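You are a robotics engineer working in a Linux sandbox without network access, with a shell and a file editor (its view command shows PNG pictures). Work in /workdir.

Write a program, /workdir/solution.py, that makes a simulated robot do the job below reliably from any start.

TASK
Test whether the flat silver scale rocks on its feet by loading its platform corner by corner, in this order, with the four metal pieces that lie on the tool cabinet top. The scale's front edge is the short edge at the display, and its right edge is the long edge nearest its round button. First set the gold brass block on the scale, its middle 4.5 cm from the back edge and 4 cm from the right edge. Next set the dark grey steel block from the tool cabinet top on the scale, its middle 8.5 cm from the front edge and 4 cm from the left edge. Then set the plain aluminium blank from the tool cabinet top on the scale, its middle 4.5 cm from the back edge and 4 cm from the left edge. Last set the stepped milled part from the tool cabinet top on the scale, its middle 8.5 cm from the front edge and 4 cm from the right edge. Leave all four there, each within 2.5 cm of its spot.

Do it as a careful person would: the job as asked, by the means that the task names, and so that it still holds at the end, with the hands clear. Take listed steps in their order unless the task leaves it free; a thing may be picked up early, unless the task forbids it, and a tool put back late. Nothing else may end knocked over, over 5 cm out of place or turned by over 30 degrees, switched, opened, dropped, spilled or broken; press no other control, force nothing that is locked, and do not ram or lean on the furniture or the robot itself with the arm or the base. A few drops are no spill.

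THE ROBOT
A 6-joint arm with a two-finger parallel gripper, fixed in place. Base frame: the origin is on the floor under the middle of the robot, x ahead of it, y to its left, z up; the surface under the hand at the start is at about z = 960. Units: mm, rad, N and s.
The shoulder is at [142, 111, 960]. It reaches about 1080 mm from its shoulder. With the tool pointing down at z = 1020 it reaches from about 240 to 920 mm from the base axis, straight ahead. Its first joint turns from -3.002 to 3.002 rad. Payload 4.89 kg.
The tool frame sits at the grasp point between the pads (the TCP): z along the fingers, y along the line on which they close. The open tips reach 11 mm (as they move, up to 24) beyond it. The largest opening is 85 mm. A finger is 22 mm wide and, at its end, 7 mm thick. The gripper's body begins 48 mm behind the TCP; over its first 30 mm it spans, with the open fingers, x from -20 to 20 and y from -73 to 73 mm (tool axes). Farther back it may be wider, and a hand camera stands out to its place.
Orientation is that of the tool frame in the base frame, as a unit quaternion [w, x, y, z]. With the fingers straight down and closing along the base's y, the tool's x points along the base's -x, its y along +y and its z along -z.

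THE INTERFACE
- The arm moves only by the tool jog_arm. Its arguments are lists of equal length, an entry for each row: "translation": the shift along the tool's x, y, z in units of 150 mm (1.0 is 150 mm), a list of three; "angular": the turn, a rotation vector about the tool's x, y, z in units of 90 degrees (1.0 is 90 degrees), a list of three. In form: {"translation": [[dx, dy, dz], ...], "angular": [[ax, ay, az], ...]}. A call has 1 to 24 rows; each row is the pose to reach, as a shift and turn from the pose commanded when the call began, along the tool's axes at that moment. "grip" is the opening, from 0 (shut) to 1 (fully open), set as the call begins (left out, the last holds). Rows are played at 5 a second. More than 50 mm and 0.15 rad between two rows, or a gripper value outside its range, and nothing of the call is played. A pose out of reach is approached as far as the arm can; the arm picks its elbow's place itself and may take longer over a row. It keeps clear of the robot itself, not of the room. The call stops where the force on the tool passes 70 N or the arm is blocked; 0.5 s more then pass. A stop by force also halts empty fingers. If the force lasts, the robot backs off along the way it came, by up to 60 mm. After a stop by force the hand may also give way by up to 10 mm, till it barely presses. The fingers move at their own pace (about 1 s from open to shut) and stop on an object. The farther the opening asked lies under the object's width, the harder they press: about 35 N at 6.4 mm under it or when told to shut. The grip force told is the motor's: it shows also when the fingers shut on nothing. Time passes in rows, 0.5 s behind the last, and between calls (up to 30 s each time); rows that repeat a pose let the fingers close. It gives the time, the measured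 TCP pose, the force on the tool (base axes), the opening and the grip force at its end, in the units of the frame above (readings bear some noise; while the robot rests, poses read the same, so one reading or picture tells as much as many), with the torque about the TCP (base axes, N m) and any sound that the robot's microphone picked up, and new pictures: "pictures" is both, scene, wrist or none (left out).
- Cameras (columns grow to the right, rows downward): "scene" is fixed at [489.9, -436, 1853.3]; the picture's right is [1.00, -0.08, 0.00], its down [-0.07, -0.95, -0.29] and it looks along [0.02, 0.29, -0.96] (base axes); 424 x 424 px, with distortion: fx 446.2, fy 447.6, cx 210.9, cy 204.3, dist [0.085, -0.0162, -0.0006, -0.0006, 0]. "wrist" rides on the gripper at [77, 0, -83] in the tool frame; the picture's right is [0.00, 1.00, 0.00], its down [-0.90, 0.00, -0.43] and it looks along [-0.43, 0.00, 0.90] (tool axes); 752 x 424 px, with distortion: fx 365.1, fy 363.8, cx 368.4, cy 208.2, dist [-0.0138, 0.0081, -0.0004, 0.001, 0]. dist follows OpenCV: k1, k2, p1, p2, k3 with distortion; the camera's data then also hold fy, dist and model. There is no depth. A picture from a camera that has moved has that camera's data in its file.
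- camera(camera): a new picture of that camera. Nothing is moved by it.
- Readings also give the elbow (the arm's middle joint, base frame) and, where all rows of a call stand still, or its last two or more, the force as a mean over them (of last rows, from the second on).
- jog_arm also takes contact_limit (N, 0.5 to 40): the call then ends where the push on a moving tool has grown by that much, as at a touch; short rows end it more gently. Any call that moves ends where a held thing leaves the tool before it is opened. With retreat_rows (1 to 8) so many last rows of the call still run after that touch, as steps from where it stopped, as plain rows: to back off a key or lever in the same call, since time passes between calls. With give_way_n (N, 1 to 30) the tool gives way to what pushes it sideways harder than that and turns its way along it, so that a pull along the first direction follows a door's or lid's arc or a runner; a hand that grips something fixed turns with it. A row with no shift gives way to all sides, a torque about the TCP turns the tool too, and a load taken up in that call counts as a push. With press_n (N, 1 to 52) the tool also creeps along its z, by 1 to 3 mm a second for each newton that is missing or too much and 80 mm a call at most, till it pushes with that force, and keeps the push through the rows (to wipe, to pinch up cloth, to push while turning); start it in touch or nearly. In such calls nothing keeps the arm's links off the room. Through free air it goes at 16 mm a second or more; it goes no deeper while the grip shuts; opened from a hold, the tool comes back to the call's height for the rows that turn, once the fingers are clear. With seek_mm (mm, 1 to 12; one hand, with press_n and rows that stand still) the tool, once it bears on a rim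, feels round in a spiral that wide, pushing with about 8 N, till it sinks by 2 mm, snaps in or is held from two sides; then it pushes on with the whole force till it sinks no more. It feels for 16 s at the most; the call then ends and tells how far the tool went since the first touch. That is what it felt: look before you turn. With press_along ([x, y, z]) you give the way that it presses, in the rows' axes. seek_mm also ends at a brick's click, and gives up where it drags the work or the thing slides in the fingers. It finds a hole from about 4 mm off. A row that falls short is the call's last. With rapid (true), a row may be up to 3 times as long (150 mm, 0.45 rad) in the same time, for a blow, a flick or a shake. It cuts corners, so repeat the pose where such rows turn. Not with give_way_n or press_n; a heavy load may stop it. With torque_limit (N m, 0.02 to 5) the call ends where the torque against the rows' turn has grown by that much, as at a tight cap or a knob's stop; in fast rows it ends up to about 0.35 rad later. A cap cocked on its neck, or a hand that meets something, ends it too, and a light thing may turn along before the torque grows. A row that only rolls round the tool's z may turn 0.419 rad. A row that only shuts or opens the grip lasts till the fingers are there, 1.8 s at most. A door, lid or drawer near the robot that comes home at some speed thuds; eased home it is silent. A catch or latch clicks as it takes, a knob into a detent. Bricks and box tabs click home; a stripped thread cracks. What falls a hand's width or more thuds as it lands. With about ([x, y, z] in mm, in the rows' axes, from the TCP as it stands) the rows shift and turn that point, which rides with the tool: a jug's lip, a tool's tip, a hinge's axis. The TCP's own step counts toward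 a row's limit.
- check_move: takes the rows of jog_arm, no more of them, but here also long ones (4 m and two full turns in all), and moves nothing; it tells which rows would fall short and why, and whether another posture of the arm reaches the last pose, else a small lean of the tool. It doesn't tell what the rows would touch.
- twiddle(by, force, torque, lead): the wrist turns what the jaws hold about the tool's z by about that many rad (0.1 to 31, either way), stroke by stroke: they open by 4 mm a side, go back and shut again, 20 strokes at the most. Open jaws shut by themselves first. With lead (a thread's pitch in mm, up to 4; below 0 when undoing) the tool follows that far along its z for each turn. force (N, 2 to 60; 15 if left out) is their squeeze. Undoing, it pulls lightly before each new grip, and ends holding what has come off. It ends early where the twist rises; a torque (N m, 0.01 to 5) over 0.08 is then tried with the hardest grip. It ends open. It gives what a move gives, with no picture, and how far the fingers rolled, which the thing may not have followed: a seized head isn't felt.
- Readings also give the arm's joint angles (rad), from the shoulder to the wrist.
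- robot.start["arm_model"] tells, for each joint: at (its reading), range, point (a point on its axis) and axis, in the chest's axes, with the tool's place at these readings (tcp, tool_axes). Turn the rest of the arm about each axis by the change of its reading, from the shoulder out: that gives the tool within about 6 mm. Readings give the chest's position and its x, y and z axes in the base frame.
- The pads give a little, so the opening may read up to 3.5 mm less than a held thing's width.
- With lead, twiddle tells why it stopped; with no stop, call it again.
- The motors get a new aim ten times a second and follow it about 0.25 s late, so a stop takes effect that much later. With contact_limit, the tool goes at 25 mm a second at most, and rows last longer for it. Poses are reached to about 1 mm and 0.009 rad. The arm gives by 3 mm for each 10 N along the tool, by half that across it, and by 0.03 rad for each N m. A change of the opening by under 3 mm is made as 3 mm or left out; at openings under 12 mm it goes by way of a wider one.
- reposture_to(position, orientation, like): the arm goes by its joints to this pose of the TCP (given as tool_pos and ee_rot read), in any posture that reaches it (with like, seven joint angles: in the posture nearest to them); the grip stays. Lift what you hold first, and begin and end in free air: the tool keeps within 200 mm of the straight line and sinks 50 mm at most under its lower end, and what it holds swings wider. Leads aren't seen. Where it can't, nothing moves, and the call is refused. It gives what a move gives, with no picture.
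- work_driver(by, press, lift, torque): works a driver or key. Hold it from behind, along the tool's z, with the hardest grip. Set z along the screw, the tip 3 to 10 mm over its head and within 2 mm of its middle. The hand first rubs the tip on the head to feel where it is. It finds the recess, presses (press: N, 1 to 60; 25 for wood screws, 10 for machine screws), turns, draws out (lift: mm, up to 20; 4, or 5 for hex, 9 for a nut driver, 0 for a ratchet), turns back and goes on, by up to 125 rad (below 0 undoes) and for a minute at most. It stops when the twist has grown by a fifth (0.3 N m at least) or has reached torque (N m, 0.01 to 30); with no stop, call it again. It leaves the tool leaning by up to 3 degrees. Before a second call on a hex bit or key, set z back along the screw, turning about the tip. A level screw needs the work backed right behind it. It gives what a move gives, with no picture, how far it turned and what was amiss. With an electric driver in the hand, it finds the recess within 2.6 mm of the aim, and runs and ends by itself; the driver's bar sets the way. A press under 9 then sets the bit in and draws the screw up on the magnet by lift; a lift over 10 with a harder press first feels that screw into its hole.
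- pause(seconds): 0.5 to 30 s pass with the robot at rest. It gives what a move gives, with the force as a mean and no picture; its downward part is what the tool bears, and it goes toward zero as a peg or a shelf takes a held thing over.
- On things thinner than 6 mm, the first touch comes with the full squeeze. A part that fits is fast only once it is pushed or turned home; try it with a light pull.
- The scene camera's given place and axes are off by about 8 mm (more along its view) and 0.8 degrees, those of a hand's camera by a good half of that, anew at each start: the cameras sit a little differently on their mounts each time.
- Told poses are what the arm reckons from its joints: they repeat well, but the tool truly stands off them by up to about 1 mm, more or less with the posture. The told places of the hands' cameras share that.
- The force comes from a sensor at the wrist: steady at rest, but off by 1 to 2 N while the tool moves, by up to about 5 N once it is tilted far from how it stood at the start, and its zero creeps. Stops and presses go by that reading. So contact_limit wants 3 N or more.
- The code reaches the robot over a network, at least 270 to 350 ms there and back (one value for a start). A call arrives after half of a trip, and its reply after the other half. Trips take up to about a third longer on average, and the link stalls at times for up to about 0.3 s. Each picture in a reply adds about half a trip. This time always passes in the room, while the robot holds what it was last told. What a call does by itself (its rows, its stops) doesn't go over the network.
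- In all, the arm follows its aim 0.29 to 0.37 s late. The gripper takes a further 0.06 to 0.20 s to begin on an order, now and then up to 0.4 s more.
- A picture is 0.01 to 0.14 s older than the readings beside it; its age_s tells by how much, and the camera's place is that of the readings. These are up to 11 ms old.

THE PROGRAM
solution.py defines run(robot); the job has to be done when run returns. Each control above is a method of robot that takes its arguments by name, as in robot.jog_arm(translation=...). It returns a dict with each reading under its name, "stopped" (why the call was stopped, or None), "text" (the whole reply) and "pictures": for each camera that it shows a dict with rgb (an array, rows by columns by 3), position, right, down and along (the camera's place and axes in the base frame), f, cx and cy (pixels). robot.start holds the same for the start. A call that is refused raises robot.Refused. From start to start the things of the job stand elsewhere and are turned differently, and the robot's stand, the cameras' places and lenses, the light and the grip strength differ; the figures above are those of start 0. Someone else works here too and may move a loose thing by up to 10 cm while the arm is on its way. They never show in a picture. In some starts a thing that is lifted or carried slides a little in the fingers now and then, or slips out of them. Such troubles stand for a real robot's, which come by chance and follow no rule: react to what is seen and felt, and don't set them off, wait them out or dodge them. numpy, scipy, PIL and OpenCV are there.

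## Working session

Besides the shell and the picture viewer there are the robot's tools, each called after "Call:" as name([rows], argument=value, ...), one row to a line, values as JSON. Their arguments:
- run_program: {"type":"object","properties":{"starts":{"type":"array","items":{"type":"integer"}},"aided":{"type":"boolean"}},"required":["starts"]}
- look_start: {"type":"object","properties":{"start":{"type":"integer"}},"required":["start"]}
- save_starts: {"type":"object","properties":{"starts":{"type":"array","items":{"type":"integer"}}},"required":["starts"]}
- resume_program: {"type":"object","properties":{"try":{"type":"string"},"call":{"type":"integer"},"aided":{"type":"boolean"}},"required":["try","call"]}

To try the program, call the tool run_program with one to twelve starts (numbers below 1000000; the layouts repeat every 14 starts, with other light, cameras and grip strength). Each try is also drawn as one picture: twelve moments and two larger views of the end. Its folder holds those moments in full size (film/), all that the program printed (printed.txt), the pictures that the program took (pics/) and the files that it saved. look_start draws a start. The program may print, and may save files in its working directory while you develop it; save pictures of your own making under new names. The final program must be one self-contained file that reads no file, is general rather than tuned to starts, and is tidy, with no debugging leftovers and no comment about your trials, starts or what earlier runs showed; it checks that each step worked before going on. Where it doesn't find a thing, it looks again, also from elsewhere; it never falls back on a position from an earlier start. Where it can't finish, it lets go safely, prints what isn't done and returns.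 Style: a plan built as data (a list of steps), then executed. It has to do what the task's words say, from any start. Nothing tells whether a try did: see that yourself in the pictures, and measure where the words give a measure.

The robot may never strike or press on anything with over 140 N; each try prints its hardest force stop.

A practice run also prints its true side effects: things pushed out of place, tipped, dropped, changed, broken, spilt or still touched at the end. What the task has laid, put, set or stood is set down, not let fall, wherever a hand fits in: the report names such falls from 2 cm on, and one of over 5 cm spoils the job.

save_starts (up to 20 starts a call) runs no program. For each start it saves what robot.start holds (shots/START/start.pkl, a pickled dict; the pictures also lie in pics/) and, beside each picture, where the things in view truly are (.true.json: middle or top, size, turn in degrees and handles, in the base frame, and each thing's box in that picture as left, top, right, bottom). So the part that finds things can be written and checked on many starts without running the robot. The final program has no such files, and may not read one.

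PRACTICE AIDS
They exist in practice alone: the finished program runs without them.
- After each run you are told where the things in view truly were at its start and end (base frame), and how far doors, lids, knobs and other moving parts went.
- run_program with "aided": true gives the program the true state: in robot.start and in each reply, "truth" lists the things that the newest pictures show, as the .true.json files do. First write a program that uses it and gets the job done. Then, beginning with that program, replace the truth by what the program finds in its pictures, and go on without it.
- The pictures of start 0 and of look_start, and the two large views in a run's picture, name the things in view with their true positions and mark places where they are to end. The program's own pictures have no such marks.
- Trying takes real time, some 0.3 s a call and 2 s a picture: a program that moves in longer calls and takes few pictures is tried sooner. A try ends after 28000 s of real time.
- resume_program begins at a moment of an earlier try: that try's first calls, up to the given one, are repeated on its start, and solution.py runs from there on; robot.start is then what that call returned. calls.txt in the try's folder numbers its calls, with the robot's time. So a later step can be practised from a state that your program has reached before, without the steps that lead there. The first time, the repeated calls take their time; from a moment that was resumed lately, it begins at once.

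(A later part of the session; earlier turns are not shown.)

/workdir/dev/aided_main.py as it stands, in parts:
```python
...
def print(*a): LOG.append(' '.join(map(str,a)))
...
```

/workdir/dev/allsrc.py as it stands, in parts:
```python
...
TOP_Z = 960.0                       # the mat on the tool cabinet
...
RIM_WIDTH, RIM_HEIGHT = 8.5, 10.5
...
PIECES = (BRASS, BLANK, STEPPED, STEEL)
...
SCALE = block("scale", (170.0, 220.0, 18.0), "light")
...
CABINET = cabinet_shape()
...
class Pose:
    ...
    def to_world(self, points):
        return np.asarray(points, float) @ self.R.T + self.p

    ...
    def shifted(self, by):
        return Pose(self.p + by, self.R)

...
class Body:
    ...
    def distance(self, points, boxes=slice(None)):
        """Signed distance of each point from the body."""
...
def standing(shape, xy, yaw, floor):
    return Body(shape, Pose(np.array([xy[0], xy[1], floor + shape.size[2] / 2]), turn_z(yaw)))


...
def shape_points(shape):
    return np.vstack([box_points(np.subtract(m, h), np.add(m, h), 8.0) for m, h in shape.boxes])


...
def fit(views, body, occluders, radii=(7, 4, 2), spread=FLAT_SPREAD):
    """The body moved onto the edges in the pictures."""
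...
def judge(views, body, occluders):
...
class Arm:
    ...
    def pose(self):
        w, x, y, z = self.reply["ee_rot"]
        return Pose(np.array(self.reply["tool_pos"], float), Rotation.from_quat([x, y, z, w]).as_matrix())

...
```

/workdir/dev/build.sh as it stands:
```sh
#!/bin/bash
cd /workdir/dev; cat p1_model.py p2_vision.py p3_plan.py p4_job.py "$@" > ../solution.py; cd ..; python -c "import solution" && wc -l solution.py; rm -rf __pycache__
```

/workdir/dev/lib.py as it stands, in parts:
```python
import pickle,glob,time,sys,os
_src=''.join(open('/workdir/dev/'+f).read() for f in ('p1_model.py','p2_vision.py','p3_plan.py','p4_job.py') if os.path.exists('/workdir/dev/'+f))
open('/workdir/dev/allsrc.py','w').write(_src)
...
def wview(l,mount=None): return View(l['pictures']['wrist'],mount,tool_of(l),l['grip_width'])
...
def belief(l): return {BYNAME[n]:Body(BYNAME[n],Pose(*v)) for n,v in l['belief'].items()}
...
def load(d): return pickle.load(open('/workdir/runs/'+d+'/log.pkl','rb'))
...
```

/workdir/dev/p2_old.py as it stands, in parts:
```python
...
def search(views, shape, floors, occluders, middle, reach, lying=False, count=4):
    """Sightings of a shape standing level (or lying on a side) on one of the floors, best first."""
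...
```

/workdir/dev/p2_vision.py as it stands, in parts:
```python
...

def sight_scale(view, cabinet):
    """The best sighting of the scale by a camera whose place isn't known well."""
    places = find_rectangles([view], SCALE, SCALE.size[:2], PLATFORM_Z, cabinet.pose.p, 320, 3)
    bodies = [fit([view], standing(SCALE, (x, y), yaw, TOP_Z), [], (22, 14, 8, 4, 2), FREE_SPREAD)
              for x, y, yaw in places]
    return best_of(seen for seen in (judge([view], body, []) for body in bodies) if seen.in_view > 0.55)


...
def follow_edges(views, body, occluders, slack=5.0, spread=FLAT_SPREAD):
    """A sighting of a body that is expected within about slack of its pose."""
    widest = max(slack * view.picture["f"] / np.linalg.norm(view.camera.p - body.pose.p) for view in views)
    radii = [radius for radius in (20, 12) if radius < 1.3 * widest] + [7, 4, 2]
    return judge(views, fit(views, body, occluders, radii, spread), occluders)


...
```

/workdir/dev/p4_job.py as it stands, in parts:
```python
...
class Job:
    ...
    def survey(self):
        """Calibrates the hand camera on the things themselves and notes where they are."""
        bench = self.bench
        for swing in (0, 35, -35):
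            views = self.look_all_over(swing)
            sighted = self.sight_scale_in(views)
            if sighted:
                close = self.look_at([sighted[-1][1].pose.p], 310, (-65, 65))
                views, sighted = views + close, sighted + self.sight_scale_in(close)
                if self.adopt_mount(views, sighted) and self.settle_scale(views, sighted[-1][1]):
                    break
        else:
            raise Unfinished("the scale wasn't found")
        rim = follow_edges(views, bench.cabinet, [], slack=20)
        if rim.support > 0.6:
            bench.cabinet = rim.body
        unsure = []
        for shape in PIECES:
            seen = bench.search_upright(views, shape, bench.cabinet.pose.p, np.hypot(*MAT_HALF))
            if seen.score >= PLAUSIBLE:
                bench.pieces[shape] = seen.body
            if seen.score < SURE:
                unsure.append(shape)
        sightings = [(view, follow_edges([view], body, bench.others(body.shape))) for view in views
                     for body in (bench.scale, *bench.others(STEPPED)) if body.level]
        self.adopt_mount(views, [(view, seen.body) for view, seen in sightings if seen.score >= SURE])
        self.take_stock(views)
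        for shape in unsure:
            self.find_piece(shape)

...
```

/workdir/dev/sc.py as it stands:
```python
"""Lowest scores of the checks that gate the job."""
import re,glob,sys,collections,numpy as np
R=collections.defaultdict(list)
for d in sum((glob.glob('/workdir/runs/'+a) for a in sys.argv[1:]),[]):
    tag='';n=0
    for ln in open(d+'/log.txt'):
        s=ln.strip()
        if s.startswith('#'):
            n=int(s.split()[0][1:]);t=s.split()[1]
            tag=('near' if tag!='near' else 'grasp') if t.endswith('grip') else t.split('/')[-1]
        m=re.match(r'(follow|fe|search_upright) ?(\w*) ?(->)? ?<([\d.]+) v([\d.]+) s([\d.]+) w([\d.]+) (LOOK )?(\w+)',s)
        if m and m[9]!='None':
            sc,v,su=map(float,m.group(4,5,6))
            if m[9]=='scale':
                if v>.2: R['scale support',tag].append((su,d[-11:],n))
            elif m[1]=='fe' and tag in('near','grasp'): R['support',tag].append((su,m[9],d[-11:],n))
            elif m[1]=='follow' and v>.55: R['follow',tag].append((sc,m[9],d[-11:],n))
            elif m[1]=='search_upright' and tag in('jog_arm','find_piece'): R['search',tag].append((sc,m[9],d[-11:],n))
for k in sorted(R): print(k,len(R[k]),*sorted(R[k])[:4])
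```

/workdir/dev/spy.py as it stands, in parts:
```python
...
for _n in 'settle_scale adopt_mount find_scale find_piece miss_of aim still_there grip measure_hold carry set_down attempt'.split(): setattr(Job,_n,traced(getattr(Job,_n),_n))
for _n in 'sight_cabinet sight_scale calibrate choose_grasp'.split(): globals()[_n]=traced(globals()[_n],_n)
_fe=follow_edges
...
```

View /workdir/runs/015_start108/film.png

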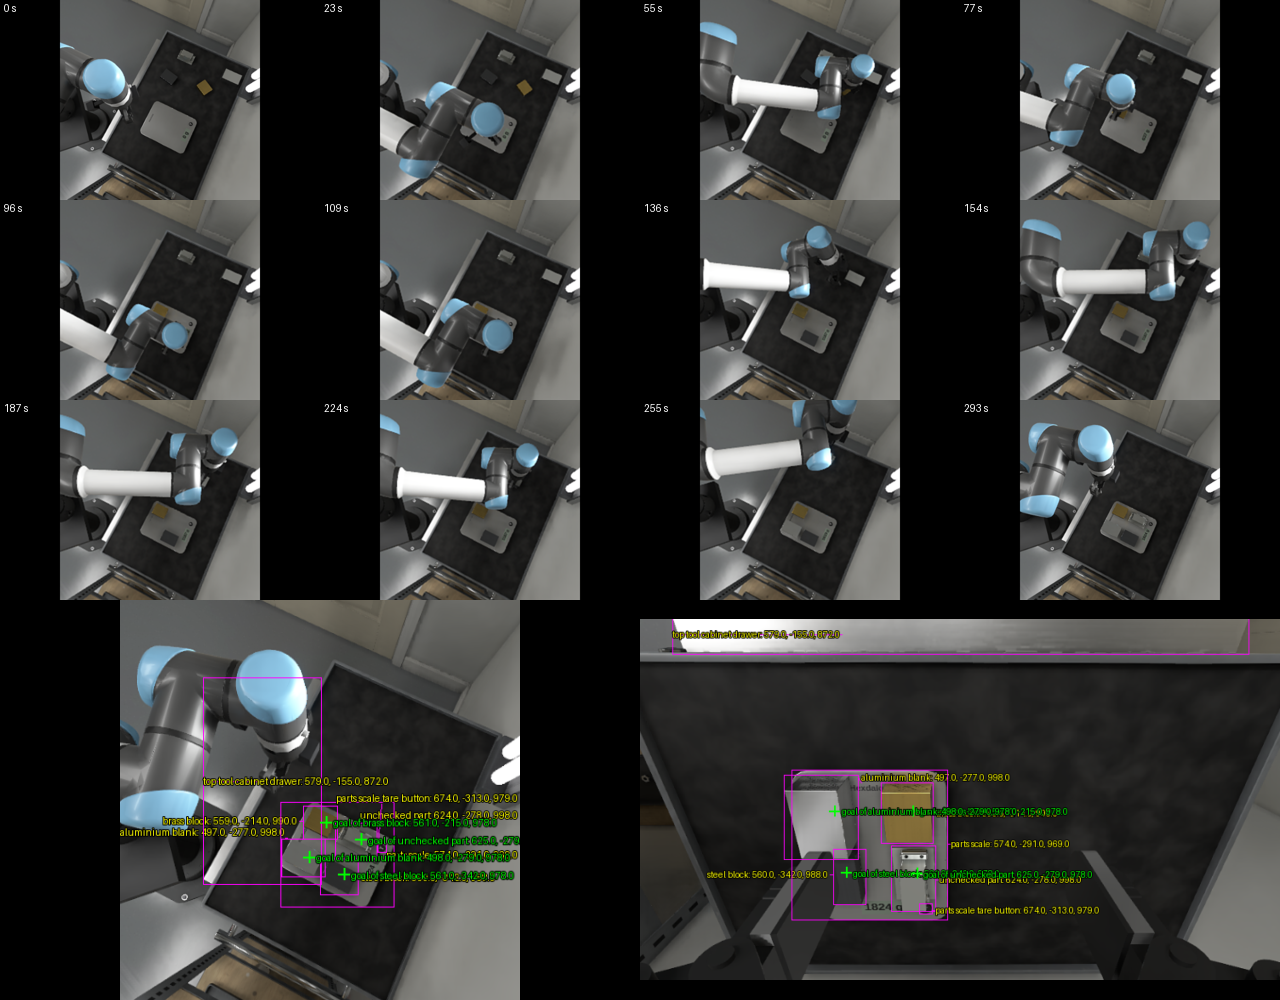

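```bash
cd /workdir/dev; cat > t24.py <<'E'
from lib import *
import json,re
ids=sorted(int(os.path.basename(d)) for d in glob.glob('/workdir/shots/*'))
TR={}
for n in ids:
    for f in glob.glob(f'/workdir/shots/{n}/pics/*.true.json'):
        for t in json.load(open(f))['things']:
            if t['name']=='top tool cabinet drawer': TR[n%14]=np.array(t['centre'][:2])+[69.3,-69.3]
if __name__=='__main__':
  for d in sorted(glob.glob('/workdir/runs/01[05]_*')+glob.glob('/workdir/runs/00[56]_*')):
    d=os.path.basename(d); n=int(d.split('start')[1]); L=load(d)
    if 'belief' not in L[-1]: continue
    c=belief(L[-1])[CABINET]; fe=[l.strip() for l in open(f'/workdir/runs/{d}/log.txt') if re.match(r'\s*fe <.*tool',l)]
    m=re.search(r'\[([-\d.]+), ([-\d.]+)',fe[0]); f=np.array([float(m[1]),float(m[2])])
    print(d,fe[0][3:26],'belief err',(c.pose.p[:2]-TR[n%14])@c.pose.R[:2,:2],f'{np.degrees(c.pose.yaw):.1f}','fit err',(f-TR[n%14])@c.pose.R[:2,:2])
E
python t24.py
```

```text
005_start0 <0.53 v0.40 s0.86 w0.16 belief err [-0.5 -0.3] -135.0 fit err [-0.4 -0.3]
005_start1 <0.43 v0.40 s0.74 w0.06 belief err [5.  8.4] -135.0 fit err [5.  8.4]
006_start10 <0.68 v0.42 s0.93 w0.66 belief err [-1.7  8.4] -134.9 fit err [-1.7  8.5]
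006_start11 <0.54 v0.43 s0.84 w0.17 belief err [ 0.3 -1.9] -135.0 fit err [ 0.4 -1.9]
006_start7 <0.78 v0.42 s0.96 w0.94 belief err [0.2 0.5] -135.0 fit err [0.2 0.5]
006_start9 <0.50 v0.42 s0.85 w0.01 belief err [-0.6  8. ] -135.1 fit err [-0.7  8. ]
010_start100 <0.63 v0.59 s0.77 w0.34 belief err [-0.9  6.7] -135.2 fit err [-0.9  6.7]
010_start101 <0.60 v0.55 s0.71 w0.54 belief err [ 0.2 -7. ] -135.1 fit err [ 0.2 -7. ]
010_start102 <0.84 v0.52 s0.92 w0.88 belief err [ 1.3 -0.8] -135.1 fit err [ 1.3 -0.8]
010_start103 <0.63 v0.56 s0.73 w0.56 belief err [-0.1 -6.4] -135.2 fit err [-0.1 -6.4]
010_start105 <0.63 v0.54 s0.73 w0.62 belief err [ 0.4 -6.6] -135.1 fit err [ 0.4 -6.6]
010_start106 <0.88 v0.58 s0.94 w0.77 belief err [ 0.3 -0. ] -135.0 fit err [0.3 0. ]
015_start104 <0.78 v0.58 s0.87 w0.60 belief err [-0.6 -0. ] -135.1 fit err [-0.6 -0. ]
015_start107 <0.37 v0.54 s0.55 w0.12 belief err [ 13.3 -13.7] -134.8 fit err [ 4.5 -7.8]
015_start108 <0.39 v0.53 s0.57 w0.12 belief err [  8.4 -10.3] -134.8 fit err [ 6.5 -7.5]
015_start109 <0.47 v0.52 s0.66 w0.19 belief err [6.3 7.2] -135.0 fit err [6.4 7.2]
015_start110 <0.92 v0.59 s0.95 w0.89 belief err [-0.   0.3] -135.0 fit err [-0.   0.3]
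015_start111 <0.61 v0.58 s0.75 w0.27 belief err [ 0.1 -1.8] -135.3 fit err [ 0.1 -1.8]
015_start112 <0.91 v0.54 s0.97 w0.96 belief err [-0.5  0.7] -135.0 fit err [-0.4  0.7]
015_start113 <0.51 v0.43 s0.80 w0.19 belief err [-1.3  8.9] -135.0 fit err [-1.3  8.9]
015_start135 <0.45 v0.54 s0.58 w0.24 belief err [ 4.3 -6.4] -135.9 fit err [-0.  -3.3]
015_start161 <0.58 v0.42 s0.78 w0.64 belief err [-1.  -6.9] -135.0 fit err [-1.  -6.9]
015_start162 <0.85 v0.54 s0.95 w0.80 belief err [ 1.4 -0. ] -135.1 fit err [1.4 0. ]
```

```bash
cd /workdir/dev; cat > t25.py <<'E'
from t24 import *
from multiprocessing import Pool
cv2.setNumThreads(1)
def refit(views,cabinet):
    rough=fit(views,cabinet,[],(20,12,7))
    starts=(Body(CABINET,rough.pose@Pose(np.array([x,y,0.0]),np.eye(3))) for x,y in itertools.product((0,-RIM_WIDTH,RIM_WIDTH),repeat=2))
    return sorted((judge(views,fit(views,b,[],(4,2)),[]) for b in starts),key=lambda s:-s.support)
def one(d):
    d=os.path.basename(d); n=int(d.split('start')[1]); L=load(d)
    if 'belief' not in L[-1]: return ''
    k=next(i for i,l in enumerate(L) if 'belief' in l); m=Pose(*L[k]['mount'])
    views=[wview(l,m) for l in L[k-6:k]]
    rng=np.random.default_rng(n); out=d
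    for _ in range(2):
        c=standing(CABINET,TR[n%14]+rng.normal(0,13,2),np.radians(-135+rng.normal(0,.7)),TOP_Z)
        t=time.process_time(); S=refit(views,c); s=S[0]; c=s.body
        out+=f'  s{s.support:.2f} {(c.pose.p[:2]-TR[n%14])@c.pose.R[:2,:2]} {np.degrees(c.pose.yaw):.1f} ({time.process_time()-t:.1f}s)'
    return out
if __name__=='__main__':
    print('\n'.join(Pool(2).map(one,sorted(glob.glob('/workdir/runs/01[05]_*')))))
E
python t25.py
```

```text
010_start100  s0.74 [ 5.2 -1.4] -135.0 (2.7s)  s0.85 [-0.4 -1.8] -135.0 (2.9s)
010_start101  s0.93 [0.5 0.7] -135.1 (2.2s)  s0.93 [0.5 0.7] -135.1 (2.9s)
010_start102  s0.77 [-4.2 -0.6] -135.0 (2.5s)  s0.86 [ 0.8 -1.9] -134.8 (2.5s)
010_start103  s0.91 [0.  0.9] -135.0 (2.7s)  s0.91 [-0.   0.9] -135.0 (3.1s)

010_start105  s0.94 [0.6 1.3] -135.1 (2.7s)  s0.94 [0.6 1.3] -135.1 (2.8s)
010_start106  s0.94 [ 0.4 -0. ] -135.0 (2.8s)  s0.94 [ 0.4 -0. ] -135.0 (2.0s)
015_start104  s0.92 [-0.5  0.7] -135.0 (2.8s)  s0.92 [-0.5  0.7] -135.0 (2.6s)
015_start107  s0.89 [-2.7  0.1] -135.0 (2.7s)  s0.98 [-1.   0.1] -135.0 (2.7s)
015_start108  s0.95 [0.8 0.5] -135.0 (2.1s)  s0.95 [0.8 0.5] -135.0 (2.7s)
015_start109  s0.84 [-0.3 -1.9] -135.0 (2.9s)  s0.84 [-0.3 -1.6] -135.0 (2.6s)
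015_start110  s0.93 [0.1 0.3] -135.0 (2.9s)  s0.94 [0.2 0.3] -135.0 (3.0s)
015_start111  s0.88 [ 0.2 -0.1] -135.0 (3.3s)  s0.71 [ 0.1 -2.3] -134.6 (3.1s)
015_start112  s0.94 [-0.3  0.7] -135.0 (2.7s)  s0.94 [-0.3  0.7] -135.0 (2.9s)
015_start113  s0.92 [-1.1 -0.2] -135.0 (3.4s)  s0.92 [-1.2 -0.2] -135.0 (2.8s)
015_start135  s0.71 [-0.7  8.3] -134.9 (2.6s)  s0.69 [-0.6  1.5] -134.9 (2.6s)
015_start161  s0.93 [-0.8  1. ] -135.1 (2.8s)  s0.92 [-1.5  1. ] -135.1 (3.6s)
015_start162  s0.92 [ 1.5 -0. ] -135.1 (2.8s)  s0.80 [-3.1  0. ] -135.1 (2.1s)
```

```bash
cd /workdir/dev; python - <<'E'
p=open('p2_vision.py').read()
p=p.replace('''def sight_scale(view, cabinet):''','''def refit_cabinet(views, cabinet):
    """A closer sighting of the rim. Its edges run side by side, so shifts along both its axes are tried."""
    seen = judge(views, fit(views, cabinet, [], (20, 12, 7)), [])
    for axis in (1, 0, 1) if seen.body else ():
        pose = seen.body.pose
        tried = [fit(views, Body(CABINET, pose.shifted(shift * pose.R[:, axis])), [], (3, 2, 2))
                 for shift in (-12, -6, 0, 6, 12)]
        seen = max([seen, *(judge(views, body, []) for body in tried)], key=lambda sighting: sighting.support)
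    return seen


def sight_scale(view, cabinet):''')
open('p2_vision.py','w').write(p)
p=open('p4_job.py').read()
p=p.replace("rim = follow_edges(views, bench.cabinet, [], slack=20)","rim = refit_cabinet(views, bench.cabinet)")
open('p4_job.py','w').write(p)
s=open('spy.py').read()
s=s.replace("'sight_cabinet sight_scale","'sight_cabinet refit_cabinet sight_scale")
open('spy.py','w').write(s)
s=open('t25.py').read()
s=s.replace("S=refit(views,c); s=S[0]","s=refit_cabinet(views,c)")
open('t25.py','w').write(s)
E
python t25.py
```

```text
010_start100  s0.84 [-0.5 -1.9] -134.9 (6.2s)  s0.85 [-0.4 -1.5] -135.0 (6.1s)
010_start101  s0.93 [0.5 0.7] -135.1 (6.5s)  s0.93 [0.5 0.8] -135.1 (6.6s)
010_start102  s0.91 [ 1.3 -0.8] -135.1 (6.1s)  s0.91 [ 1.3 -0.8] -135.1 (6.0s)
010_start103  s0.91 [-0.   0.9] -135.0 (6.7s)  s0.91 [-0.   0.9] -135.0 (6.2s)

010_start105  s0.94 [0.6 1.3] -135.1 (6.2s)  s0.94 [0.7 1.3] -135.1 (6.5s)
010_start106  s0.94 [ 0.3 -0. ] -135.0 (6.3s)  s0.94 [ 0.4 -0. ] -135.0 (5.9s)
015_start104  s0.92 [-0.5  0.6] -135.0 (5.9s)  s0.92 [-0.5  0.6] -135.0 (6.7s)
015_start107  s0.98 [-1.   0.1] -135.0 (6.1s)  s0.98 [-1.   0.1] -135.0 (5.9s)
015_start108  s0.95 [0.8 0.3] -135.0 (6.3s)  s0.95 [0.8 0.5] -135.0 (6.5s)
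015_start109  s0.84 [-0.3 -2. ] -135.0 (6.2s)  s0.84 [-0.3 -2. ] -135.0 (5.5s)
015_start110  s0.94 [0.2 0.2] -135.1 (5.7s)  s0.93 [0.1 0.3] -135.0 (6.1s)
015_start111  s0.88 [ 0.2 -0. ] -135.0 (6.0s)  s0.88 [ 0.2 -0. ] -135.0 (6.3s)
015_start112  s0.94 [-0.3  0.7] -135.0 (6.2s)  s0.94 [-0.3  0.7] -135.0 (5.9s)
015_start113  s0.92 [-1.1 -0.2] -135.0 (6.4s)  s0.92 [-1.1 -0.2] -135.0 (5.8s)
015_start135  s0.71 [-0.6  1.2] -135.0 (6.1s)  s0.71 [-0.7  8.3] -134.9 (5.9s)
015_start161  s0.93 [-0.8  1. ] -135.1 (6.6s)  s0.93 [-0.8  1. ] -135.1 (6.1s)
015_start162  s0.92 [ 1.4 -0. ] -135.1 (4.8s)  s0.92 [ 1.5 -0. ] -135.1 (4.9s)
```

```bash
cd /workdir/dev; cat > t26.py <<'E'
from lib import *
import re
for d in sorted(glob.glob('/workdir/runs/01[05]_*')+glob.glob('/workdir/runs/00[56]_*')):
    d=os.path.basename(d); L=load(d); pick=None; o=[]
    for i,l in enumerate(L):
        if l['tag'].endswith('grip'): pick=np.array(l['tool_pos'])
        if l.get('stopped') and 'left the tool' in l['stopped']:
            B=belief(l); sh=min(PIECES,key=lambda s:np.linalg.norm(B[s].pose.p-pick))
            after=next(belief(m)[sh] for m in L[i+5:] if sh.name in m['belief'])
            o.append(f"{sh.name[:5]} run{np.linalg.norm((l['tool_pos']-pick)[:2]):.0f} up{l['tool_pos'][2]-pick[2]:.0f} moved{np.linalg.norm((after.pose.p-B[sh].pose.p)[:2]):.0f} gap{B[SCALE].distance(after.pose.to_world(shape_points(sh))).min():.0f}")
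    if o: print(d,'; '.join(o))
E
python t26.py
```

```text
005_start1 brass run0 up38 moved1 gap115
006_start10 stepp run115 up40 moved63 gap178; stepp run1 up40 moved3 gap181; stepp run3 up39 moved1 gap180
006_start11 steel run139 up39 moved64 gap21; stepp run152 up40 moved98 gap126
006_start7 brass run172 up41 moved98 gap39; brass run92 up40 moved26 gap20; alumi run146 up41 moved77 gap171; stepp run156 up40 moved99 gap123
006_start9 brass run147 up40 moved110 gap28; steel run122 up40 moved50 gap53; alumi run213 up39 moved162 gap112; stepp run1 up40 moved3 gap202
010_start101 alumi run1 up40 moved2 gap230; stepp run166 up40 moved115 gap142; stepp run149 up40 moved112 gap29
010_start105 steel run145 up41 moved83 gap26; steel run0 up39 moved1 gap27; steel run0 up39 moved0 gap28
015_start104 steel run1 up41 moved7 gap90; alumi run45 up40 moved10 gap197
015_start108 alumi run149 up39 moved79 gap188; alumi run151 up39 moved73 gap154; alumi run92 up40 moved27 gap142
015_start113 alumi run341 up40 moved266 gap75
015_start161 steel run1 up40 moved5 gap110
```

```bash
cd /workdir/dev; ./build.sh; cd ..; awk 'length>120{print FILENAME":"NR": "length": "$0}' solution.py; python -m pyflakes solution.py 2>&1 | head; python - <<'E'
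import ast,re,collections
src=open('/workdir/solution.py').read(); t=ast.parse(src)
names=[n.name for n in ast.walk(t) if isinstance(n,(ast.FunctionDef,ast.ClassDef))]+[x.id for n in ast.walk(t) if isinstance(n,ast.Assign) for tg in n.targets for x in ast.walk(tg) if isinstance(x,ast.Name)]+[a.asname or a.name for n in ast.walk(t) if isinstance(n,(ast.Import,ast.ImportFrom)) for a in n.names]
print([n for n in set(names) if len(re.findall(r'\b'+n+r'\b',src))<2])
print([l for l in src.split('\n') if '#' in l and '-----' not in l])
E
```

```text
1497 solution.py
solution.py:911: 123:             for set_lean, quarter in itertools.product((-lean,) if tall == 2 else (-0.6, -0.42, 0.42, 0.6, 0.8), range(4)):
python3.13: No module named pyflakes
['__matmul__']
['TOP_Z = 960.0                       # the mat on the tool cabinet', 'MAT_HALF = (331.0, 221.5)           # inside the rim', 'LAMP_DEPTH, LAMP_OVER_TOP = 70.0, 205.0   # the lamps on the wall behind the cabinet', "# The scale's x points to its right edge and its y to its back edge.", "CLOSE_SPREAD = FLAT_SPREAD + (1.5, 0.01, 0.01)      # from close by, the camera's own error in height shows", 'SURE, LIKELY, PLAUSIBLE = 0.72, 0.62, 0.5       # scores of sightings', 'HOVER = 95.0            # the hand looks at a piece from this far behind its grasp', 'CARRY_GAP = 22.0        # a carried piece passes this high over the platform and other things', 'RELEASE_GAP = 6.0       # each finger backs this far off a piece that has been set down', "    hold: Pose              # the tool in the piece's frame", "    set_axes: np.ndarray    # the piece's axes in the scale's frame as it is set down", '        self.lost_hold = False      # whether a thing has left the fingers since they were last set', 'ON_SPOT, STILL_ON_SPOT = 10.0, 18.0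     # how far off a piece may be when set down, and at the end', 'LAST_LOOK = 42.0                        # the fingers are still over all pieces this far behind a grasp', 'SIGHT_LINE = np.array([-np.sin(0.34), 0.0, np.cos(0.34)])   # tool axes; passes clear of the fingers', '    # ---- getting about and looking', '    # ---- finding things', '    # ---- handling a piece']
```

```bash
cd /workdir/dev; python - <<'E'
p=open('p3_plan.py').read()
p=p.replace('''            for set_lean, quarter in itertools.product((-lean,) if tall == 2 else (-0.6, -0.42, 0.42, 0.6, 0.8), range(4)):
''','''            set_leans = (-lean,) if tall == 2 else (-0.6, -0.42, 0.42, 0.6, 0.8)
            for set_lean, quarter in itertools.product(set_leans, range(4)):
''')
open('p3_plan.py','w').write(p)
E
./build.sh spy.py
```

```text
1552 solution.py
```

Call:
run_program(starts=[300,301,302,303,304,305,306,307,308,309,310,311])

```text
start 300: the program ran to its end; ended at 205 s after 58 calls; force stops 0; side effects: none; picture: runs/016_start300/film.png
truly, at the start (base frame, mm): brass block middle [646.0, -206.0, 972.0], turned -177.0 degrees; parts scale pan top [469.0, -328.0, 978.0], turned 45.0 degrees; steel block middle [565.0, -113.0, 970.0], turned -71.0 degrees; aluminium blank middle [735.0, -144.0, 980.0], turned 45.0 degrees; unchecked part middle [690.0, -47.0, 980.0], turned 45.0 degrees; parts scale middle [482.0, -341.0, 969.0], turned 45.0 degrees; parts scale tare button middle [582.0, -363.0, 979.0], slid to -0.0 (shut 0.0, open 2.0); top tool cabinet drawer middle [473.0, -190.0, 872.0], slid to 0.0 (shut 0.0, open 375.0)
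truly, at the end (base frame, mm): brass block middle [469.0, -263.0, 990.0], turned -135.0 degrees; parts scale pan top [469.0, -328.0, 978.0], turned 45.0 degrees; steel block middle [469.0, -390.0, 988.0], turned -135.0 degrees; aluminium blank middle [405.0, -326.0, 998.0], turned 45.0 degrees; unchecked part middle [532.0, -326.0, 998.0], turned 45.0 degrees; parts scale middle [482.0, -341.0, 969.0], turned 45.0 degrees; top tool cabinet drawer middle [473.0, -190.0, 872.0], slid to 0.0 (shut 0.0, open 375.0); parts scale tare button middle [582.0, -363.0, 979.0], slid to -0.0 (shut 0.0, open 2.0)
truly, parts that move: parts scale tare button slides from 0 (shut) to 2 (open) mm: -0 at the start, -0 to -0 on the way, -0 at the end; top tool cabinet drawer slides from 0 (shut) to 375 (open) mm: 0 at the start, 0 to 0 on the way, 0 at the end
Done: the four pieces stand on their spots.

start 301: the program ran to its end; ended at 226 s after 63 calls; force stops 0; side effects: none; picture: runs/016_start301/film.png
truly, at the start (base frame, mm): brass block middle [786.0, -263.0, 972.0], turned 45.0 degrees; parts scale pan top [576.0, -363.0, 978.0], turned 45.0 degrees; steel block middle [670.0, -159.0, 970.0], turned -160.0 degrees; aluminium blank middle [924.0, -226.0, 980.0], turned 45.0 degrees; unchecked part middle [776.0, -110.0, 980.0], turned 45.0 degrees; parts scale middle [588.0, -376.0, 969.0], turned 45.0 degrees; top tool cabinet drawer middle [579.0, -226.0, 872.0], slid to 0.0 (shut 0.0, open 375.0)
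truly, at the end (base frame, mm): brass block middle [575.0, -298.0, 990.0], turned 45.0 degrees; parts scale pan top [576.0, -363.0, 978.0], turned 45.0 degrees; steel block middle [575.0, -426.0, 988.0], turned -135.0 degrees; aluminium blank middle [512.0, -363.0, 998.0], turned 45.0 degrees; unchecked part middle [637.0, -361.0, 998.0], turned 45.0 degrees; parts scale middle [588.0, -376.0, 969.0], turned 45.0 degrees; parts scale tare button middle [688.0, -398.0, 979.0], slid to -0.0 (shut 0.0, open 2.0); top tool cabinet drawer middle [579.0, -226.0, 872.0], slid to 0.0 (shut 0.0, open 375.0)
truly, parts that move: top tool cabinet drawer slides from 0 (shut) to 375 (open) mm: 0 at the start, 0 to 0 on the way, 0 at the end; parts scale tare button slides from 0 (shut) to 2 (open) mm: -0 at the start, -0 to -0 on the way, -0 at the end
Done: the four pieces stand on their spots.

start 302: the program ran to its end; ended at 206 s after 58 calls; force stops 0; side effects: none; picture: runs/016_start302/film.png
truly, at the start (base frame, mm): brass block middle [757.0, -191.0, 972.0], turned 41.0 degrees; parts scale pan top [530.0, -291.0, 978.0], turned 45.0 degrees; steel block middle [640.0, -103.0, 970.0], turned 82.0 degrees; aluminium blank middle [911.0, -141.0, 980.0], turned 45.0 degrees; unchecked part middle [754.0, -36.0, 980.0], turned 45.0 degrees; parts scale middle [542.0, -303.0, 969.0], turned 45.0 degrees; parts scale tare button middle [642.0, -325.0, 979.0], slid to -0.0 (shut 0.0, open 2.0); top tool cabinet drawer middle [544.0, -190.0, 872.0], slid to 0.0 (shut 0.0, open 375.0)
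truly, at the end (base frame, mm): brass block middle [529.0, -226.0, 990.0], turned 45.0 degrees; parts scale pan top [530.0, -291.0, 978.0], turned 45.0 degrees; steel block middle [528.0, -354.0, 988.0], turned 45.0 degrees; aluminium blank middle [465.0, -289.0, 998.0], turned 45.0 degrees; unchecked part middle [592.0, -289.0, 998.0], turned 45.0 degrees; parts scale middle [542.0, -303.0, 969.0], turned 45.0 degrees; parts scale tare button middle [642.0, -325.0, 979.0], slid to -0.0 (shut 0.0, open 2.0); top tool cabinet drawer middle [544.0, -190.0, 872.0], slid to 0.0 (shut 0.0, open 375.0)
truly, parts that move: parts scale tare button slides from 0 (shut) to 2 (open) mm: -0 at the start, -0 to -0 on the way, -0 at the end; top tool cabinet drawer slides from 0 (shut) to 375 (open) mm: 0 at the start, 0 to 0 on the way, 0 at the end
Done: the four pieces stand on their spots.

start 303: the program ran to its end; ended at 209 s after 59 calls; force stops 0; side effects: none; picture: runs/016_start303/film.png
truly, at the start (base frame, mm): brass block middle [754.0, -219.0, 972.0], turned -26.0 degrees; parts scale pan top [506.0, -294.0, 978.0], turned 45.0 degrees; steel block middle [658.0, -128.0, 970.0], turned -80.0 degrees; aluminium blank middle [823.0, -71.0, 980.0], turned 45.0 degrees; unchecked part middle [721.0, -65.0, 980.0], turned 45.0 degrees; parts scale middle [519.0, -307.0, 969.0], turned 45.0 degrees
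truly, at the end (base frame, mm): brass block middle [504.0, -227.0, 990.0], turned -135.0 degrees; parts scale pan top [506.0, -294.0, 978.0], turned 45.0 degrees; steel block middle [505.0, -356.0, 988.0], turned -135.0 degrees; aluminium blank middle [442.0, -293.0, 998.0], turned 45.0 degrees; unchecked part middle [569.0, -293.0, 998.0], turned 45.0 degrees; parts scale middle [519.0, -307.0, 969.0], turned 45.0 degrees; parts scale tare button middle [619.0, -329.0, 979.0], slid to -0.0 (shut 0.0, open 2.0); top tool cabinet drawer middle [544.0, -190.0, 872.0], slid to 0.0 (shut 0.0, open 375.0)
truly, parts that move: parts scale tare button slides from 0 (shut) to 2 (open) mm: -0 at the start, -0 to -0 on the way, -0 at the end; top tool cabinet drawer slides from 0 (shut) to 375 (open) mm: 0 at the start, 0 to 0 on the way, 0 at the end
Done: the four pieces stand on their spots.

start 304: the program ran to its end; ended at 204 s after 58 calls; force stops 0; side effects: none; picture: runs/016_start304/film.png
truly, at the start (base frame, mm): brass block middle [795.0, -172.0, 972.0], turned 16.0 degrees; parts scale pan top [561.0, -279.0, 978.0], turned 45.0 degrees; steel block middle [653.0, -67.0, 970.0], turned -146.0 degrees; aluminium blank middle [931.0, -167.0, 980.0], turned 45.0 degrees; unchecked part middle [770.0, 5.0, 980.0], turned 45.0 degrees; parts scale middle [574.0, -291.0, 969.0], turned 45.0 degrees; parts scale tare button middle [674.0, -313.0, 979.0], slid to -0.0 (shut 0.0, open 2.0)
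truly, at the end (base frame, mm): brass block middle [561.0, -213.0, 990.0], turned 45.0 degrees; parts scale pan top [561.0, -279.0, 978.0], turned 45.0 degrees; steel block middle [561.0, -341.0, 988.0], turned -135.0 degrees; aluminium blank middle [497.0, -277.0, 998.0], turned 45.0 degrees; unchecked part middle [624.0, -276.0, 998.0], turned 45.0 degrees; parts scale middle [574.0, -291.0, 969.0], turned 45.0 degrees; parts scale tare button middle [674.0, -313.0, 979.0], slid to -0.0 (shut 0.0, open 2.0); top tool cabinet drawer middle [579.0, -155.0, 872.0], slid to 0.0 (shut 0.0, open 375.0)
truly, parts that move: parts scale tare button slides from 0 (shut) to 2 (open) mm: -0 at the start, -0 to -0 on the way, -0 at the end; top tool cabinet drawer slides from 0 (shut) to 375 (open) mm: 0 at the start, 0 to 0 on the way, 0 at the end
Done: the four pieces stand on their spots.

start 305: the program ran to its end; ended at 273 s after 78 calls; force stops 0; side effects: none; picture: runs/016_start305/film.png
truly, at the start (base frame, mm): brass block middle [701.0, -202.0, 972.0], turned -3.0 degrees; parts scale pan top [501.0, -289.0, 978.0], turned 45.0 degrees; steel block middle [596.0, -74.0, 970.0], turned -89.0 degrees; aluminium blank middle [831.0, -178.0, 980.0], turned 45.0 degrees; unchecked part middle [696.0, -23.0, 980.0], turned 45.0 degrees; parts scale middle [514.0, -302.0, 969.0], turned 45.0 degrees; parts scale tare button middle [614.0, -324.0, 979.0], slid to -0.0 (shut 0.0, open 2.0); top tool cabinet drawer middle [509.0, -155.0, 872.0], slid to 0.0 (shut 0.0, open 375.0)
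truly, at the end (base frame, mm): brass block middle [501.0, -226.0, 990.0], turned 46.0 degrees; parts scale pan top [502.0, -290.0, 978.0], turned 45.0 degrees; steel block middle [501.0, -352.0, 988.0], turned -134.0 degrees; aluminium blank middle [437.0, -289.0, 998.0], turned 45.0 degrees; unchecked part middle [564.0, -287.0, 998.0], turned 46.0 degrees; parts scale middle [515.0, -303.0, 969.0], turned 45.0 degrees; parts scale tare button middle [615.0, -324.0, 979.0], slid to -0.0 (shut 0.0, open 2.0); top tool cabinet drawer middle [509.0, -155.0, 872.0], slid to 0.0 (shut 0.0, open 375.0)
truly, parts that move: parts scale tare button slides from 0 (shut) to 2 (open) mm: -0 at the start, -0 to -0 on the way, -0 at the end; top tool cabinet drawer slides from 0 (shut) to 375 (open) mm: 0 at the start, 0 to 0 on the way, 0 at the end
Done: the four pieces stand on their spots.

start 306: the program ran to its end; ended at 210 s after 59 calls; force stops 0; side effects: none; picture: runs/016_start306/film.png
truly, at the start (base frame, mm): brass block middle [696.0, -200.0, 972.0], turned 149.0 degrees; parts scale pan top [501.0, -289.0, 978.0], turned 45.0 degrees; steel block middle [591.0, -92.0, 970.0], turned -139.0 degrees; aluminium blank middle [835.0, -185.0, 980.0], turned 45.0 degrees; unchecked part middle [675.0, 8.0, 980.0], turned 45.0 degrees
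truly, at the end (base frame, mm): brass block middle [499.0, -223.0, 990.0], turned 45.0 degrees; parts scale pan top [501.0, -289.0, 978.0], turned 45.0 degrees; steel block middle [499.0, -351.0, 988.0], turned -135.0 degrees; aluminium blank middle [436.0, -287.0, 998.0], turned 45.0 degrees; unchecked part middle [563.0, -286.0, 998.0], turned 45.0 degrees; parts scale middle [513.0, -301.0, 969.0], turned 45.0 degrees; parts scale tare button middle [613.0, -323.0, 979.0], slid to -0.0 (shut 0.0, open 2.0); top tool cabinet drawer middle [509.0, -155.0, 872.0], slid to 0.0 (shut 0.0, open 375.0)
truly, parts that move: parts scale tare button slides from 0 (shut) to 2 (open) mm: -0 at the start, -0 to -0 on the way, -0 at the end; top tool cabinet drawer slides from 0 (shut) to 375 (open) mm: 0 at the start, 0 to 0 on the way, 0 at the end
Done: the four pieces stand on their spots.

start 307: the program ran to its end; ended at 205 s after 58 calls; force stops 0; side effects: none; picture: runs/016_start307/film.png
truly, at the start (base frame, mm): brass block middle [774.0, -243.0, 972.0], turned 15.0 degrees; parts scale pan top [540.0, -328.0, 978.0], turned 45.0 degrees; steel block middle [688.0, -165.0, 970.0], turned 18.0 degrees; aluminium blank middle [844.0, -123.0, 980.0], turned 45.0 degrees; unchecked part middle [745.0, -87.0, 980.0], turned 45.0 degrees; parts scale middle [553.0, -341.0, 969.0], turned 45.0 degrees; top tool cabinet drawer middle [579.0, -226.0, 872.0], slid to 0.0 (shut 0.0, open 375.0); parts scale tare button middle [653.0, -363.0, 979.0], slid to -0.0 (shut 0.0, open 2.0)
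truly, at the end (base frame, mm): brass block middle [539.0, -263.0, 990.0], turned 45.0 degrees; parts scale pan top [540.0, -328.0, 978.0], turned 45.0 degrees; steel block middle [540.0, -390.0, 988.0], turned 45.0 degrees; aluminium blank middle [476.0, -327.0, 998.0], turned 45.0 degrees; unchecked part middle [604.0, -327.0, 998.0], turned 45.0 degrees; parts scale middle [553.0, -341.0, 969.0], turned 45.0 degrees; parts scale tare button middle [653.0, -363.0, 979.0], slid to -0.0 (shut 0.0, open 2.0); top tool cabinet drawer middle [579.0, -226.0, 872.0], slid to 0.0 (shut 0.0, open 375.0)
truly, parts that move: top tool cabinet drawer slides from 0 (shut) to 375 (open) mm: 0 at the start, 0 to 0 on the way, 0 at the end; parts scale tare button slides from 0 (shut) to 2 (open) mm: -0 at the start, -0 to -0 on the way, -0 at the end
Done: the four pieces stand on their spots.

start 308: the program ran to its end; ended at 226 s after 63 calls; force stops 0; side effects: none; picture: runs/016_start308/film.png
truly, at the start (base frame, mm): brass block middle [747.0, -185.0, 972.0], turned 171.0 degrees; parts scale pan top [568.0, -285.0, 978.0], turned 45.0 degrees; steel block middle [680.0, -86.0, 970.0], turned 45.0 degrees; aluminium blank middle [853.0, -53.0, 980.0], turned 45.0 degrees; unchecked part middle [740.0, -22.0, 980.0], turned 45.0 degrees; parts scale middle [581.0, -298.0, 969.0], turned 45.0 degrees; parts scale tare button middle [680.0, -320.0, 979.0], slid to -0.0 (shut 0.0, open 2.0); top tool cabinet drawer middle [579.0, -155.0, 872.0], slid to 0.0 (shut 0.0, open 375.0)
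truly, at the end (base frame, mm): brass block middle [567.0, -220.0, 990.0], turned -135.0 degrees; parts scale pan top [568.0, -285.0, 978.0], turned 45.0 degrees; steel block middle [567.0, -347.0, 988.0], turned 45.0 degrees; aluminium blank middle [503.0, -283.0, 998.0], turned 45.0 degrees; unchecked part middle [630.0, -283.0, 998.0], turned 45.0 degrees; parts scale middle [581.0, -298.0, 969.0], turned 45.0 degrees; parts scale tare button middle [680.0, -320.0, 979.0], slid to -0.0 (shut 0.0, open 2.0); top tool cabinet drawer middle [579.0, -155.0, 872.0], slid to 0.0 (shut 0.0, open 375.0)
truly, parts that move: parts scale tare button slides from 0 (shut) to 2 (open) mm: -0 at the start, -0 to -0 on the way, -0 at the end; top tool cabinet drawer slides from 0 (shut) to 375 (open) mm: 0 at the start, 0 to 0 on the way, 0 at the end
Done: the four pieces stand on their spots.

start 309: the program ran to its end; ended at 268 s after 78 calls; force stops 0; side effects: none; picture: runs/016_start309/film.png
truly, at the start (base frame, mm): brass block middle [768.0, -234.0, 972.0], turned 55.0 degrees; parts scale pan top [572.0, -360.0, 978.0], turned 45.0 degrees; steel block middle [695.0, -188.0, 970.0], turned 41.0 degrees; aluminium blank middle [918.0, -260.0, 980.0], turned 45.0 degrees; unchecked part middle [776.0, -103.0, 980.0], turned 45.0 degrees; parts scale middle [585.0, -373.0, 969.0], turned 45.0 degrees; parts scale tare button middle [684.0, -395.0, 979.0], slid to -0.0 (shut 0.0, open 2.0); top tool cabinet drawer middle [579.0, -226.0, 872.0], slid to 0.0 (shut 0.0, open 375.0)
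truly, at the end (base frame, mm): brass block middle [571.0, -294.0, 990.0], turned 45.0 degrees; parts scale pan top [572.0, -360.0, 978.0], turned 45.0 degrees; steel block middle [570.0, -422.0, 988.0], turned 45.0 degrees; aluminium blank middle [508.0, -359.0, 998.0], turned 45.0 degrees; unchecked part middle [635.0, -358.0, 998.0], turned 45.0 degrees; parts scale middle [585.0, -373.0, 969.0], turned 45.0 degrees; parts scale tare button middle [684.0, -395.0, 979.0], slid to -0.0 (shut 0.0, open 2.0); top tool cabinet drawer middle [579.0, -226.0, 872.0], slid to 0.0 (shut 0.0, open 375.0); second tool cabinet drawer middle [579.0, -226.0, 779.0], slid to 0.0 (shut 0.0, open 375.0)
truly, parts that move: parts scale tare button slides from 0 (shut) to 2 (open) mm: -0 at the start, -0 to -0 on the way, -0 at the end; top tool cabinet drawer slides from 0 (shut) to 375 (open) mm: 0 at the start, 0 to 0 on the way, 0 at the end; second tool cabinet drawer slides from 0 (shut) to 375 (open) mm: 0 at the start, 0 to 0 on the way, 0 at the end; third tool cabinet drawer slides from 0 (shut) to 375 (open) mm: 0 at the start, 0 to 0 on the way, 0 at the end; fourth tool cabinet drawer slides from 0 (shut) to 375 (open) mm: 0 at the start, 0 to 0 on the way, 0 at the end
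Done: the four pieces stand on their spots.

start 310: the program ran to its end; ended at 202 s after 58 calls; force stops 0; side effects: none; picture: runs/016_start310/film.png
truly, at the start (base frame, mm): brass block middle [677.0, -250.0, 972.0], turned 12.0 degrees; parts scale pan top [504.0, -363.0, 978.0], turned 45.0 degrees; steel block middle [616.0, -163.0, 970.0], turned 45.0 degrees; aluminium blank middle [805.0, -224.0, 980.0], turned 45.0 degrees; unchecked part middle [689.0, -55.0, 980.0], turned 45.0 degrees; parts scale middle [517.0, -376.0, 969.0], turned 45.0 degrees; parts scale tare button middle [617.0, -398.0, 979.0], slid to -0.0 (shut 0.0, open 2.0)
truly, at the end (base frame, mm): brass block middle [501.0, -297.0, 990.0], turned 45.0 degrees; parts scale pan top [504.0, -363.0, 978.0], turned 45.0 degrees; steel block middle [503.0, -426.0, 988.0], turned 45.0 degrees; aluminium blank middle [439.0, -362.0, 998.0], turned 45.0 degrees; unchecked part middle [566.0, -361.0, 998.0], turned 45.0 degrees; parts scale middle [517.0, -376.0, 969.0], turned 45.0 degrees; top tool cabinet drawer middle [509.0, -226.0, 872.0], slid to 0.0 (shut 0.0, open 375.0); parts scale tare button middle [617.0, -398.0, 979.0], slid to -0.0 (shut 0.0, open 2.0)
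truly, parts that move: parts scale tare button slides from 0 (shut) to 2 (open) mm: -0 at the start, -0 to -0 on the way, -0 at the end; top tool cabinet drawer slides from 0 (shut) to 375 (open) mm: 0 at the start, 0 to 0 on the way, 0 at the end
Done: the four pieces stand on their spots.

start 311: the program ran to its end; ended at 257 s after 72 calls; force stops 0; side effects: none; picture: runs/016_start311/film.png
truly, at the start (base frame, mm): brass block middle [781.0, -238.0, 972.0], turned 90.0 degrees; parts scale pan top [577.0, -365.0, 978.0], turned 45.0 degrees; steel block middle [689.0, -185.0, 970.0], turned -93.0 degrees; aluminium blank middle [923.0, -229.0, 980.0], turned 45.0 degrees; unchecked part middle [779.0, -62.0, 980.0], turned 45.0 degrees
truly, at the end (base frame, mm): brass block middle [576.0, -299.0, 990.0], turned 45.0 degrees; parts scale pan top [577.0, -365.0, 978.0], turned 45.0 degrees; steel block middle [576.0, -426.0, 988.0], turned -135.0 degrees; aluminium blank middle [512.0, -364.0, 998.0], turned 45.0 degrees; unchecked part middle [640.0, -364.0, 998.0], turned 45.0 degrees; parts scale middle [590.0, -378.0, 969.0], turned 45.0 degrees; top tool cabinet drawer middle [579.0, -226.0, 872.0], slid to 0.0 (shut 0.0, open 375.0); parts scale tare button middle [689.0, -400.0, 979.0], slid to -0.0 (shut 0.0, open 2.0)
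truly, parts that move: parts scale tare button slides from 0 (shut) to 2 (open) mm: -0 at the start, -0 to -0 on the way, -0 at the end; top tool cabinet drawer slides from 0 (shut) to 375 (open) mm: 0 at the start, 0 to 0 on the way, 0 at the end
Done: the four pieces stand on their spots.
```

```bash
cd /workdir/dev; python rep.py '016_*' | cut -c1-500; python sc.py '016_*' | cut -c1-150; grep -h -A16 "left the tool" ../runs/016_start305/log.txt | grep -v "^ *fe\|follow\|confirm_scale" | cut -c1-150 | head -40
```

```text
016_start300 calls 58 miss 1.14 1.02 0.43 0.71 | 
016_start301 calls 63 miss 0.70 0.70 2.29 1.35 | 8:still_there brass!; 9:grip brass!; 11:find_piece brass
016_start302 calls 58 miss 0.63 0.63 0.70 0.35 | 
016_start303 calls 59 miss 2.38 0.56 0.86 0.98 | 
016_start304 calls 58 miss 1.11 1.01 0.70 1.32 | 
016_start305 calls 78 miss 1.03 0.72 0.57 1.27 | 12:slip; 16:find_piece brass; 47:slip; 51:find_piece alumi; 69:measure_hold stepp -> G(w28 o50 st-0/0 c1 [1.7, 2.7, 26.8] lean1)
016_start306 calls 59 miss 1.49 0.28 1.37 0.83 | 
016_start307 calls 58 miss 0.73 0.63 1.29 1.92 | 
016_start308 calls 63 miss 0.42 0.21 0.54 0.77 | 32:still_there alumi!; 33:grip alumi!; 35:find_piece alumi
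016_start309 calls 78 miss 0.67 1.19 1.68 0.98 | 24:measure_hold steel -> G(w50 o72 st-0/0 c5 [-0.5, 1.1, 18.3] lean1); 36:slip; 40:find_piece alumi; 59:slip; 63:find_piece stepp
016_start310 calls 58 miss 1.41 0.34 1.23 0.62 | 
016_start311 calls 72 miss 0.94 0.63 0.51 1.24 | 8:still_there brass!; 9:grip brass!; 11:find_piece brass; 41:slip; 45:find_piece alumi; 51:measure_hold alumi -> G(w50 o72 st-0/0 c0 [-0.7, -0.7, 18.3] lean1)
('follow', 'aim') 85 (0.0, 'stepp', '16_start311', 7) (0.73, 'alumi', '16_start302', 7) (0.74, 'brass', '16_start309', 19) (0.75, 'brass', '16_start30
('follow', 'find_piece') 17 (0.69, 'steel', '16_start301', 11) (0.79, 'steel', '16_start305', 51) (0.82, 'stepp', '16_start301', 11) (0.86, 'alumi', '
('follow', 'jog_arm') 96 (0.73, 'alumi', '16_start304', 57) (0.74, 'brass', '16_start301', 62) (0.75, 'alumi', '16_start302', 57) (0.75, 'alumi', '16_
('follow', 'set_down') 100 (0.52, 'brass', '16_start305', 40) (0.69, 'steel', '16_start310', 30) (0.77, 'steel', '16_start301', 60) (0.78, 'alumi', '1
('scale support', 'aim') 23 (0.91, '16_start308', 7) (0.92, '16_start305', 7) (1.0, '16_start300', 7) (1.0, '16_start301', 7)
('scale support', 'carry') 43 (0.84, '16_start306', 25) (0.86, '16_start311', 17) (0.86, '16_start311', 63) (0.89, '16_start305', 34)
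('scale support', 'find_piece') 8 (0.98, '16_start301', 11) (0.98, '16_start308', 35) (0.98, '16_start311', 11) (0.99, '16_start305', 16)
('scale support', 'jog_arm') 36 (0.99, '16_start301', 6) (0.99, '16_start301', 6) (0.99, '16_start302', 57) (0.99, '16_start304', 6)
('scale support', 'set_down') 48 (0.99, '16_start306', 56) (0.99, '16_start307', 18) (0.99, '16_start307', 30) (0.99, '16_start309', 53)
('search', 'find_piece') 9 (0.37, 'steel', '16_start301', 11) (0.79, 'brass', '16_start301', 11) (0.86, 'stepp', '16_start309', 63) (0.88, 'alumi', '1
('search', 'jog_arm') 48 (0.76, 'stepp', '16_start301', 6) (0.77, 'steel', '16_start301', 6) (0.79, 'brass', '16_start304', 6) (0.81, 'stepp', '16_sta
('support', 'grasp') 53 (0.84, 'alumi', '16_start309', 33) (0.9, 'stepp', '16_start301', 51) (0.93, 'stepp', '16_start304', 46) (0.94, 'stepp', '16_st
('support', 'near') 56 (0.05, 'brass', '16_start301', 8) (0.08, 'alumi', '16_start308', 32) (0.37, 'brass', '16_start311', 8) (0.92, 'stepp', '16_star
#12 attempt/carry jog_arm t 70.1 [567.2, -199.3, 1023.7] F [-0.1, -0.2, 0.0] w 2.8 STOP stopped in row 9: the held thing left the tool; the commanded 
#13 attempt/carry jog_arm t 73.2 [567.0, -199.3, 1023.7] F [-0.1, -0.3, 0.4] w 62.0  
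#14 attempt/carry jog_arm t 75.6 [567.1, -198.9, 1138.4] F [0.3, -0.4, -0.4] w 62.0  
 carry -> False 
attempt brass -> False (4.4s)
#15 find_piece jog_arm t 78.2 [563.6, -173.3, 1170.2] F [0.1, -0.3, -0.2] w 85.2  
#16 find_piece jog_arm t 82.2 [539.5, -196.6, 1169.8] F [0.6, -0.3, -0.3] w 85.2  
  search_upright brass -> <0.95 v1.00 s0.96 w0.93 brass[625.8, -199.9, 972.5] y12 t0> 
 locate brass -> True 
find_piece brass -> None (1.3s)
  choose_grasp -> G(w50 o72 st-0/0 c1 [0.0, 0.0, 11.9] lean0) (2.9s)
#17 attempt/aim jog_arm t 89.9 [626.2, -200.8, 1079.0] F [0.1, -0.3, 0.4] w 85.2  
--
#47 attempt/carry jog_arm t 180.3 [435.4, -283.4, 1027.4] F [0.4, 0.0, 0.1] w 16.0 STOP stopped in row 7: the held thing left the tool; the commanded 
#48 attempt/carry jog_arm t 182.8 [435.4, -283.5, 1027.5] F [0.0, -0.7, -0.2] w 62.4  
#49 attempt/carry jog_arm t 185.3 [401.8, -250.2, 1132.5] F [-0.5, -0.7, -0.2] w 62.4  
 carry -> False 
attempt alumi -> False (8.0s)
#50 find_piece jog_arm t 188.3 [433.9, -257.4, 1169.8] F [0.0, -0.8, 0.1] w 85.2  
#51 find_piece jog_arm t 192.2 [409.1, -282.7, 1169.6] F [0.6, -0.7, 0.1] w 85.2  
  search_upright alumi -> <0.88 v1.00 s0.96 w0.87 alumi[374.6, -208.1, 980.0] y40 t0> 
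 locate alumi -> True 
find_piece alumi -> None (1.2s)
  choose_grasp -> G(w50 o72 st-0/0 c0 [0.0, 0.0, 4.4] lean0) (5.6s)
#52 attempt/aim jog_arm t 201.8 [375.2, -208.6, 1078.8] F [0.4, -0.5, -0.2] w 85.2  
```

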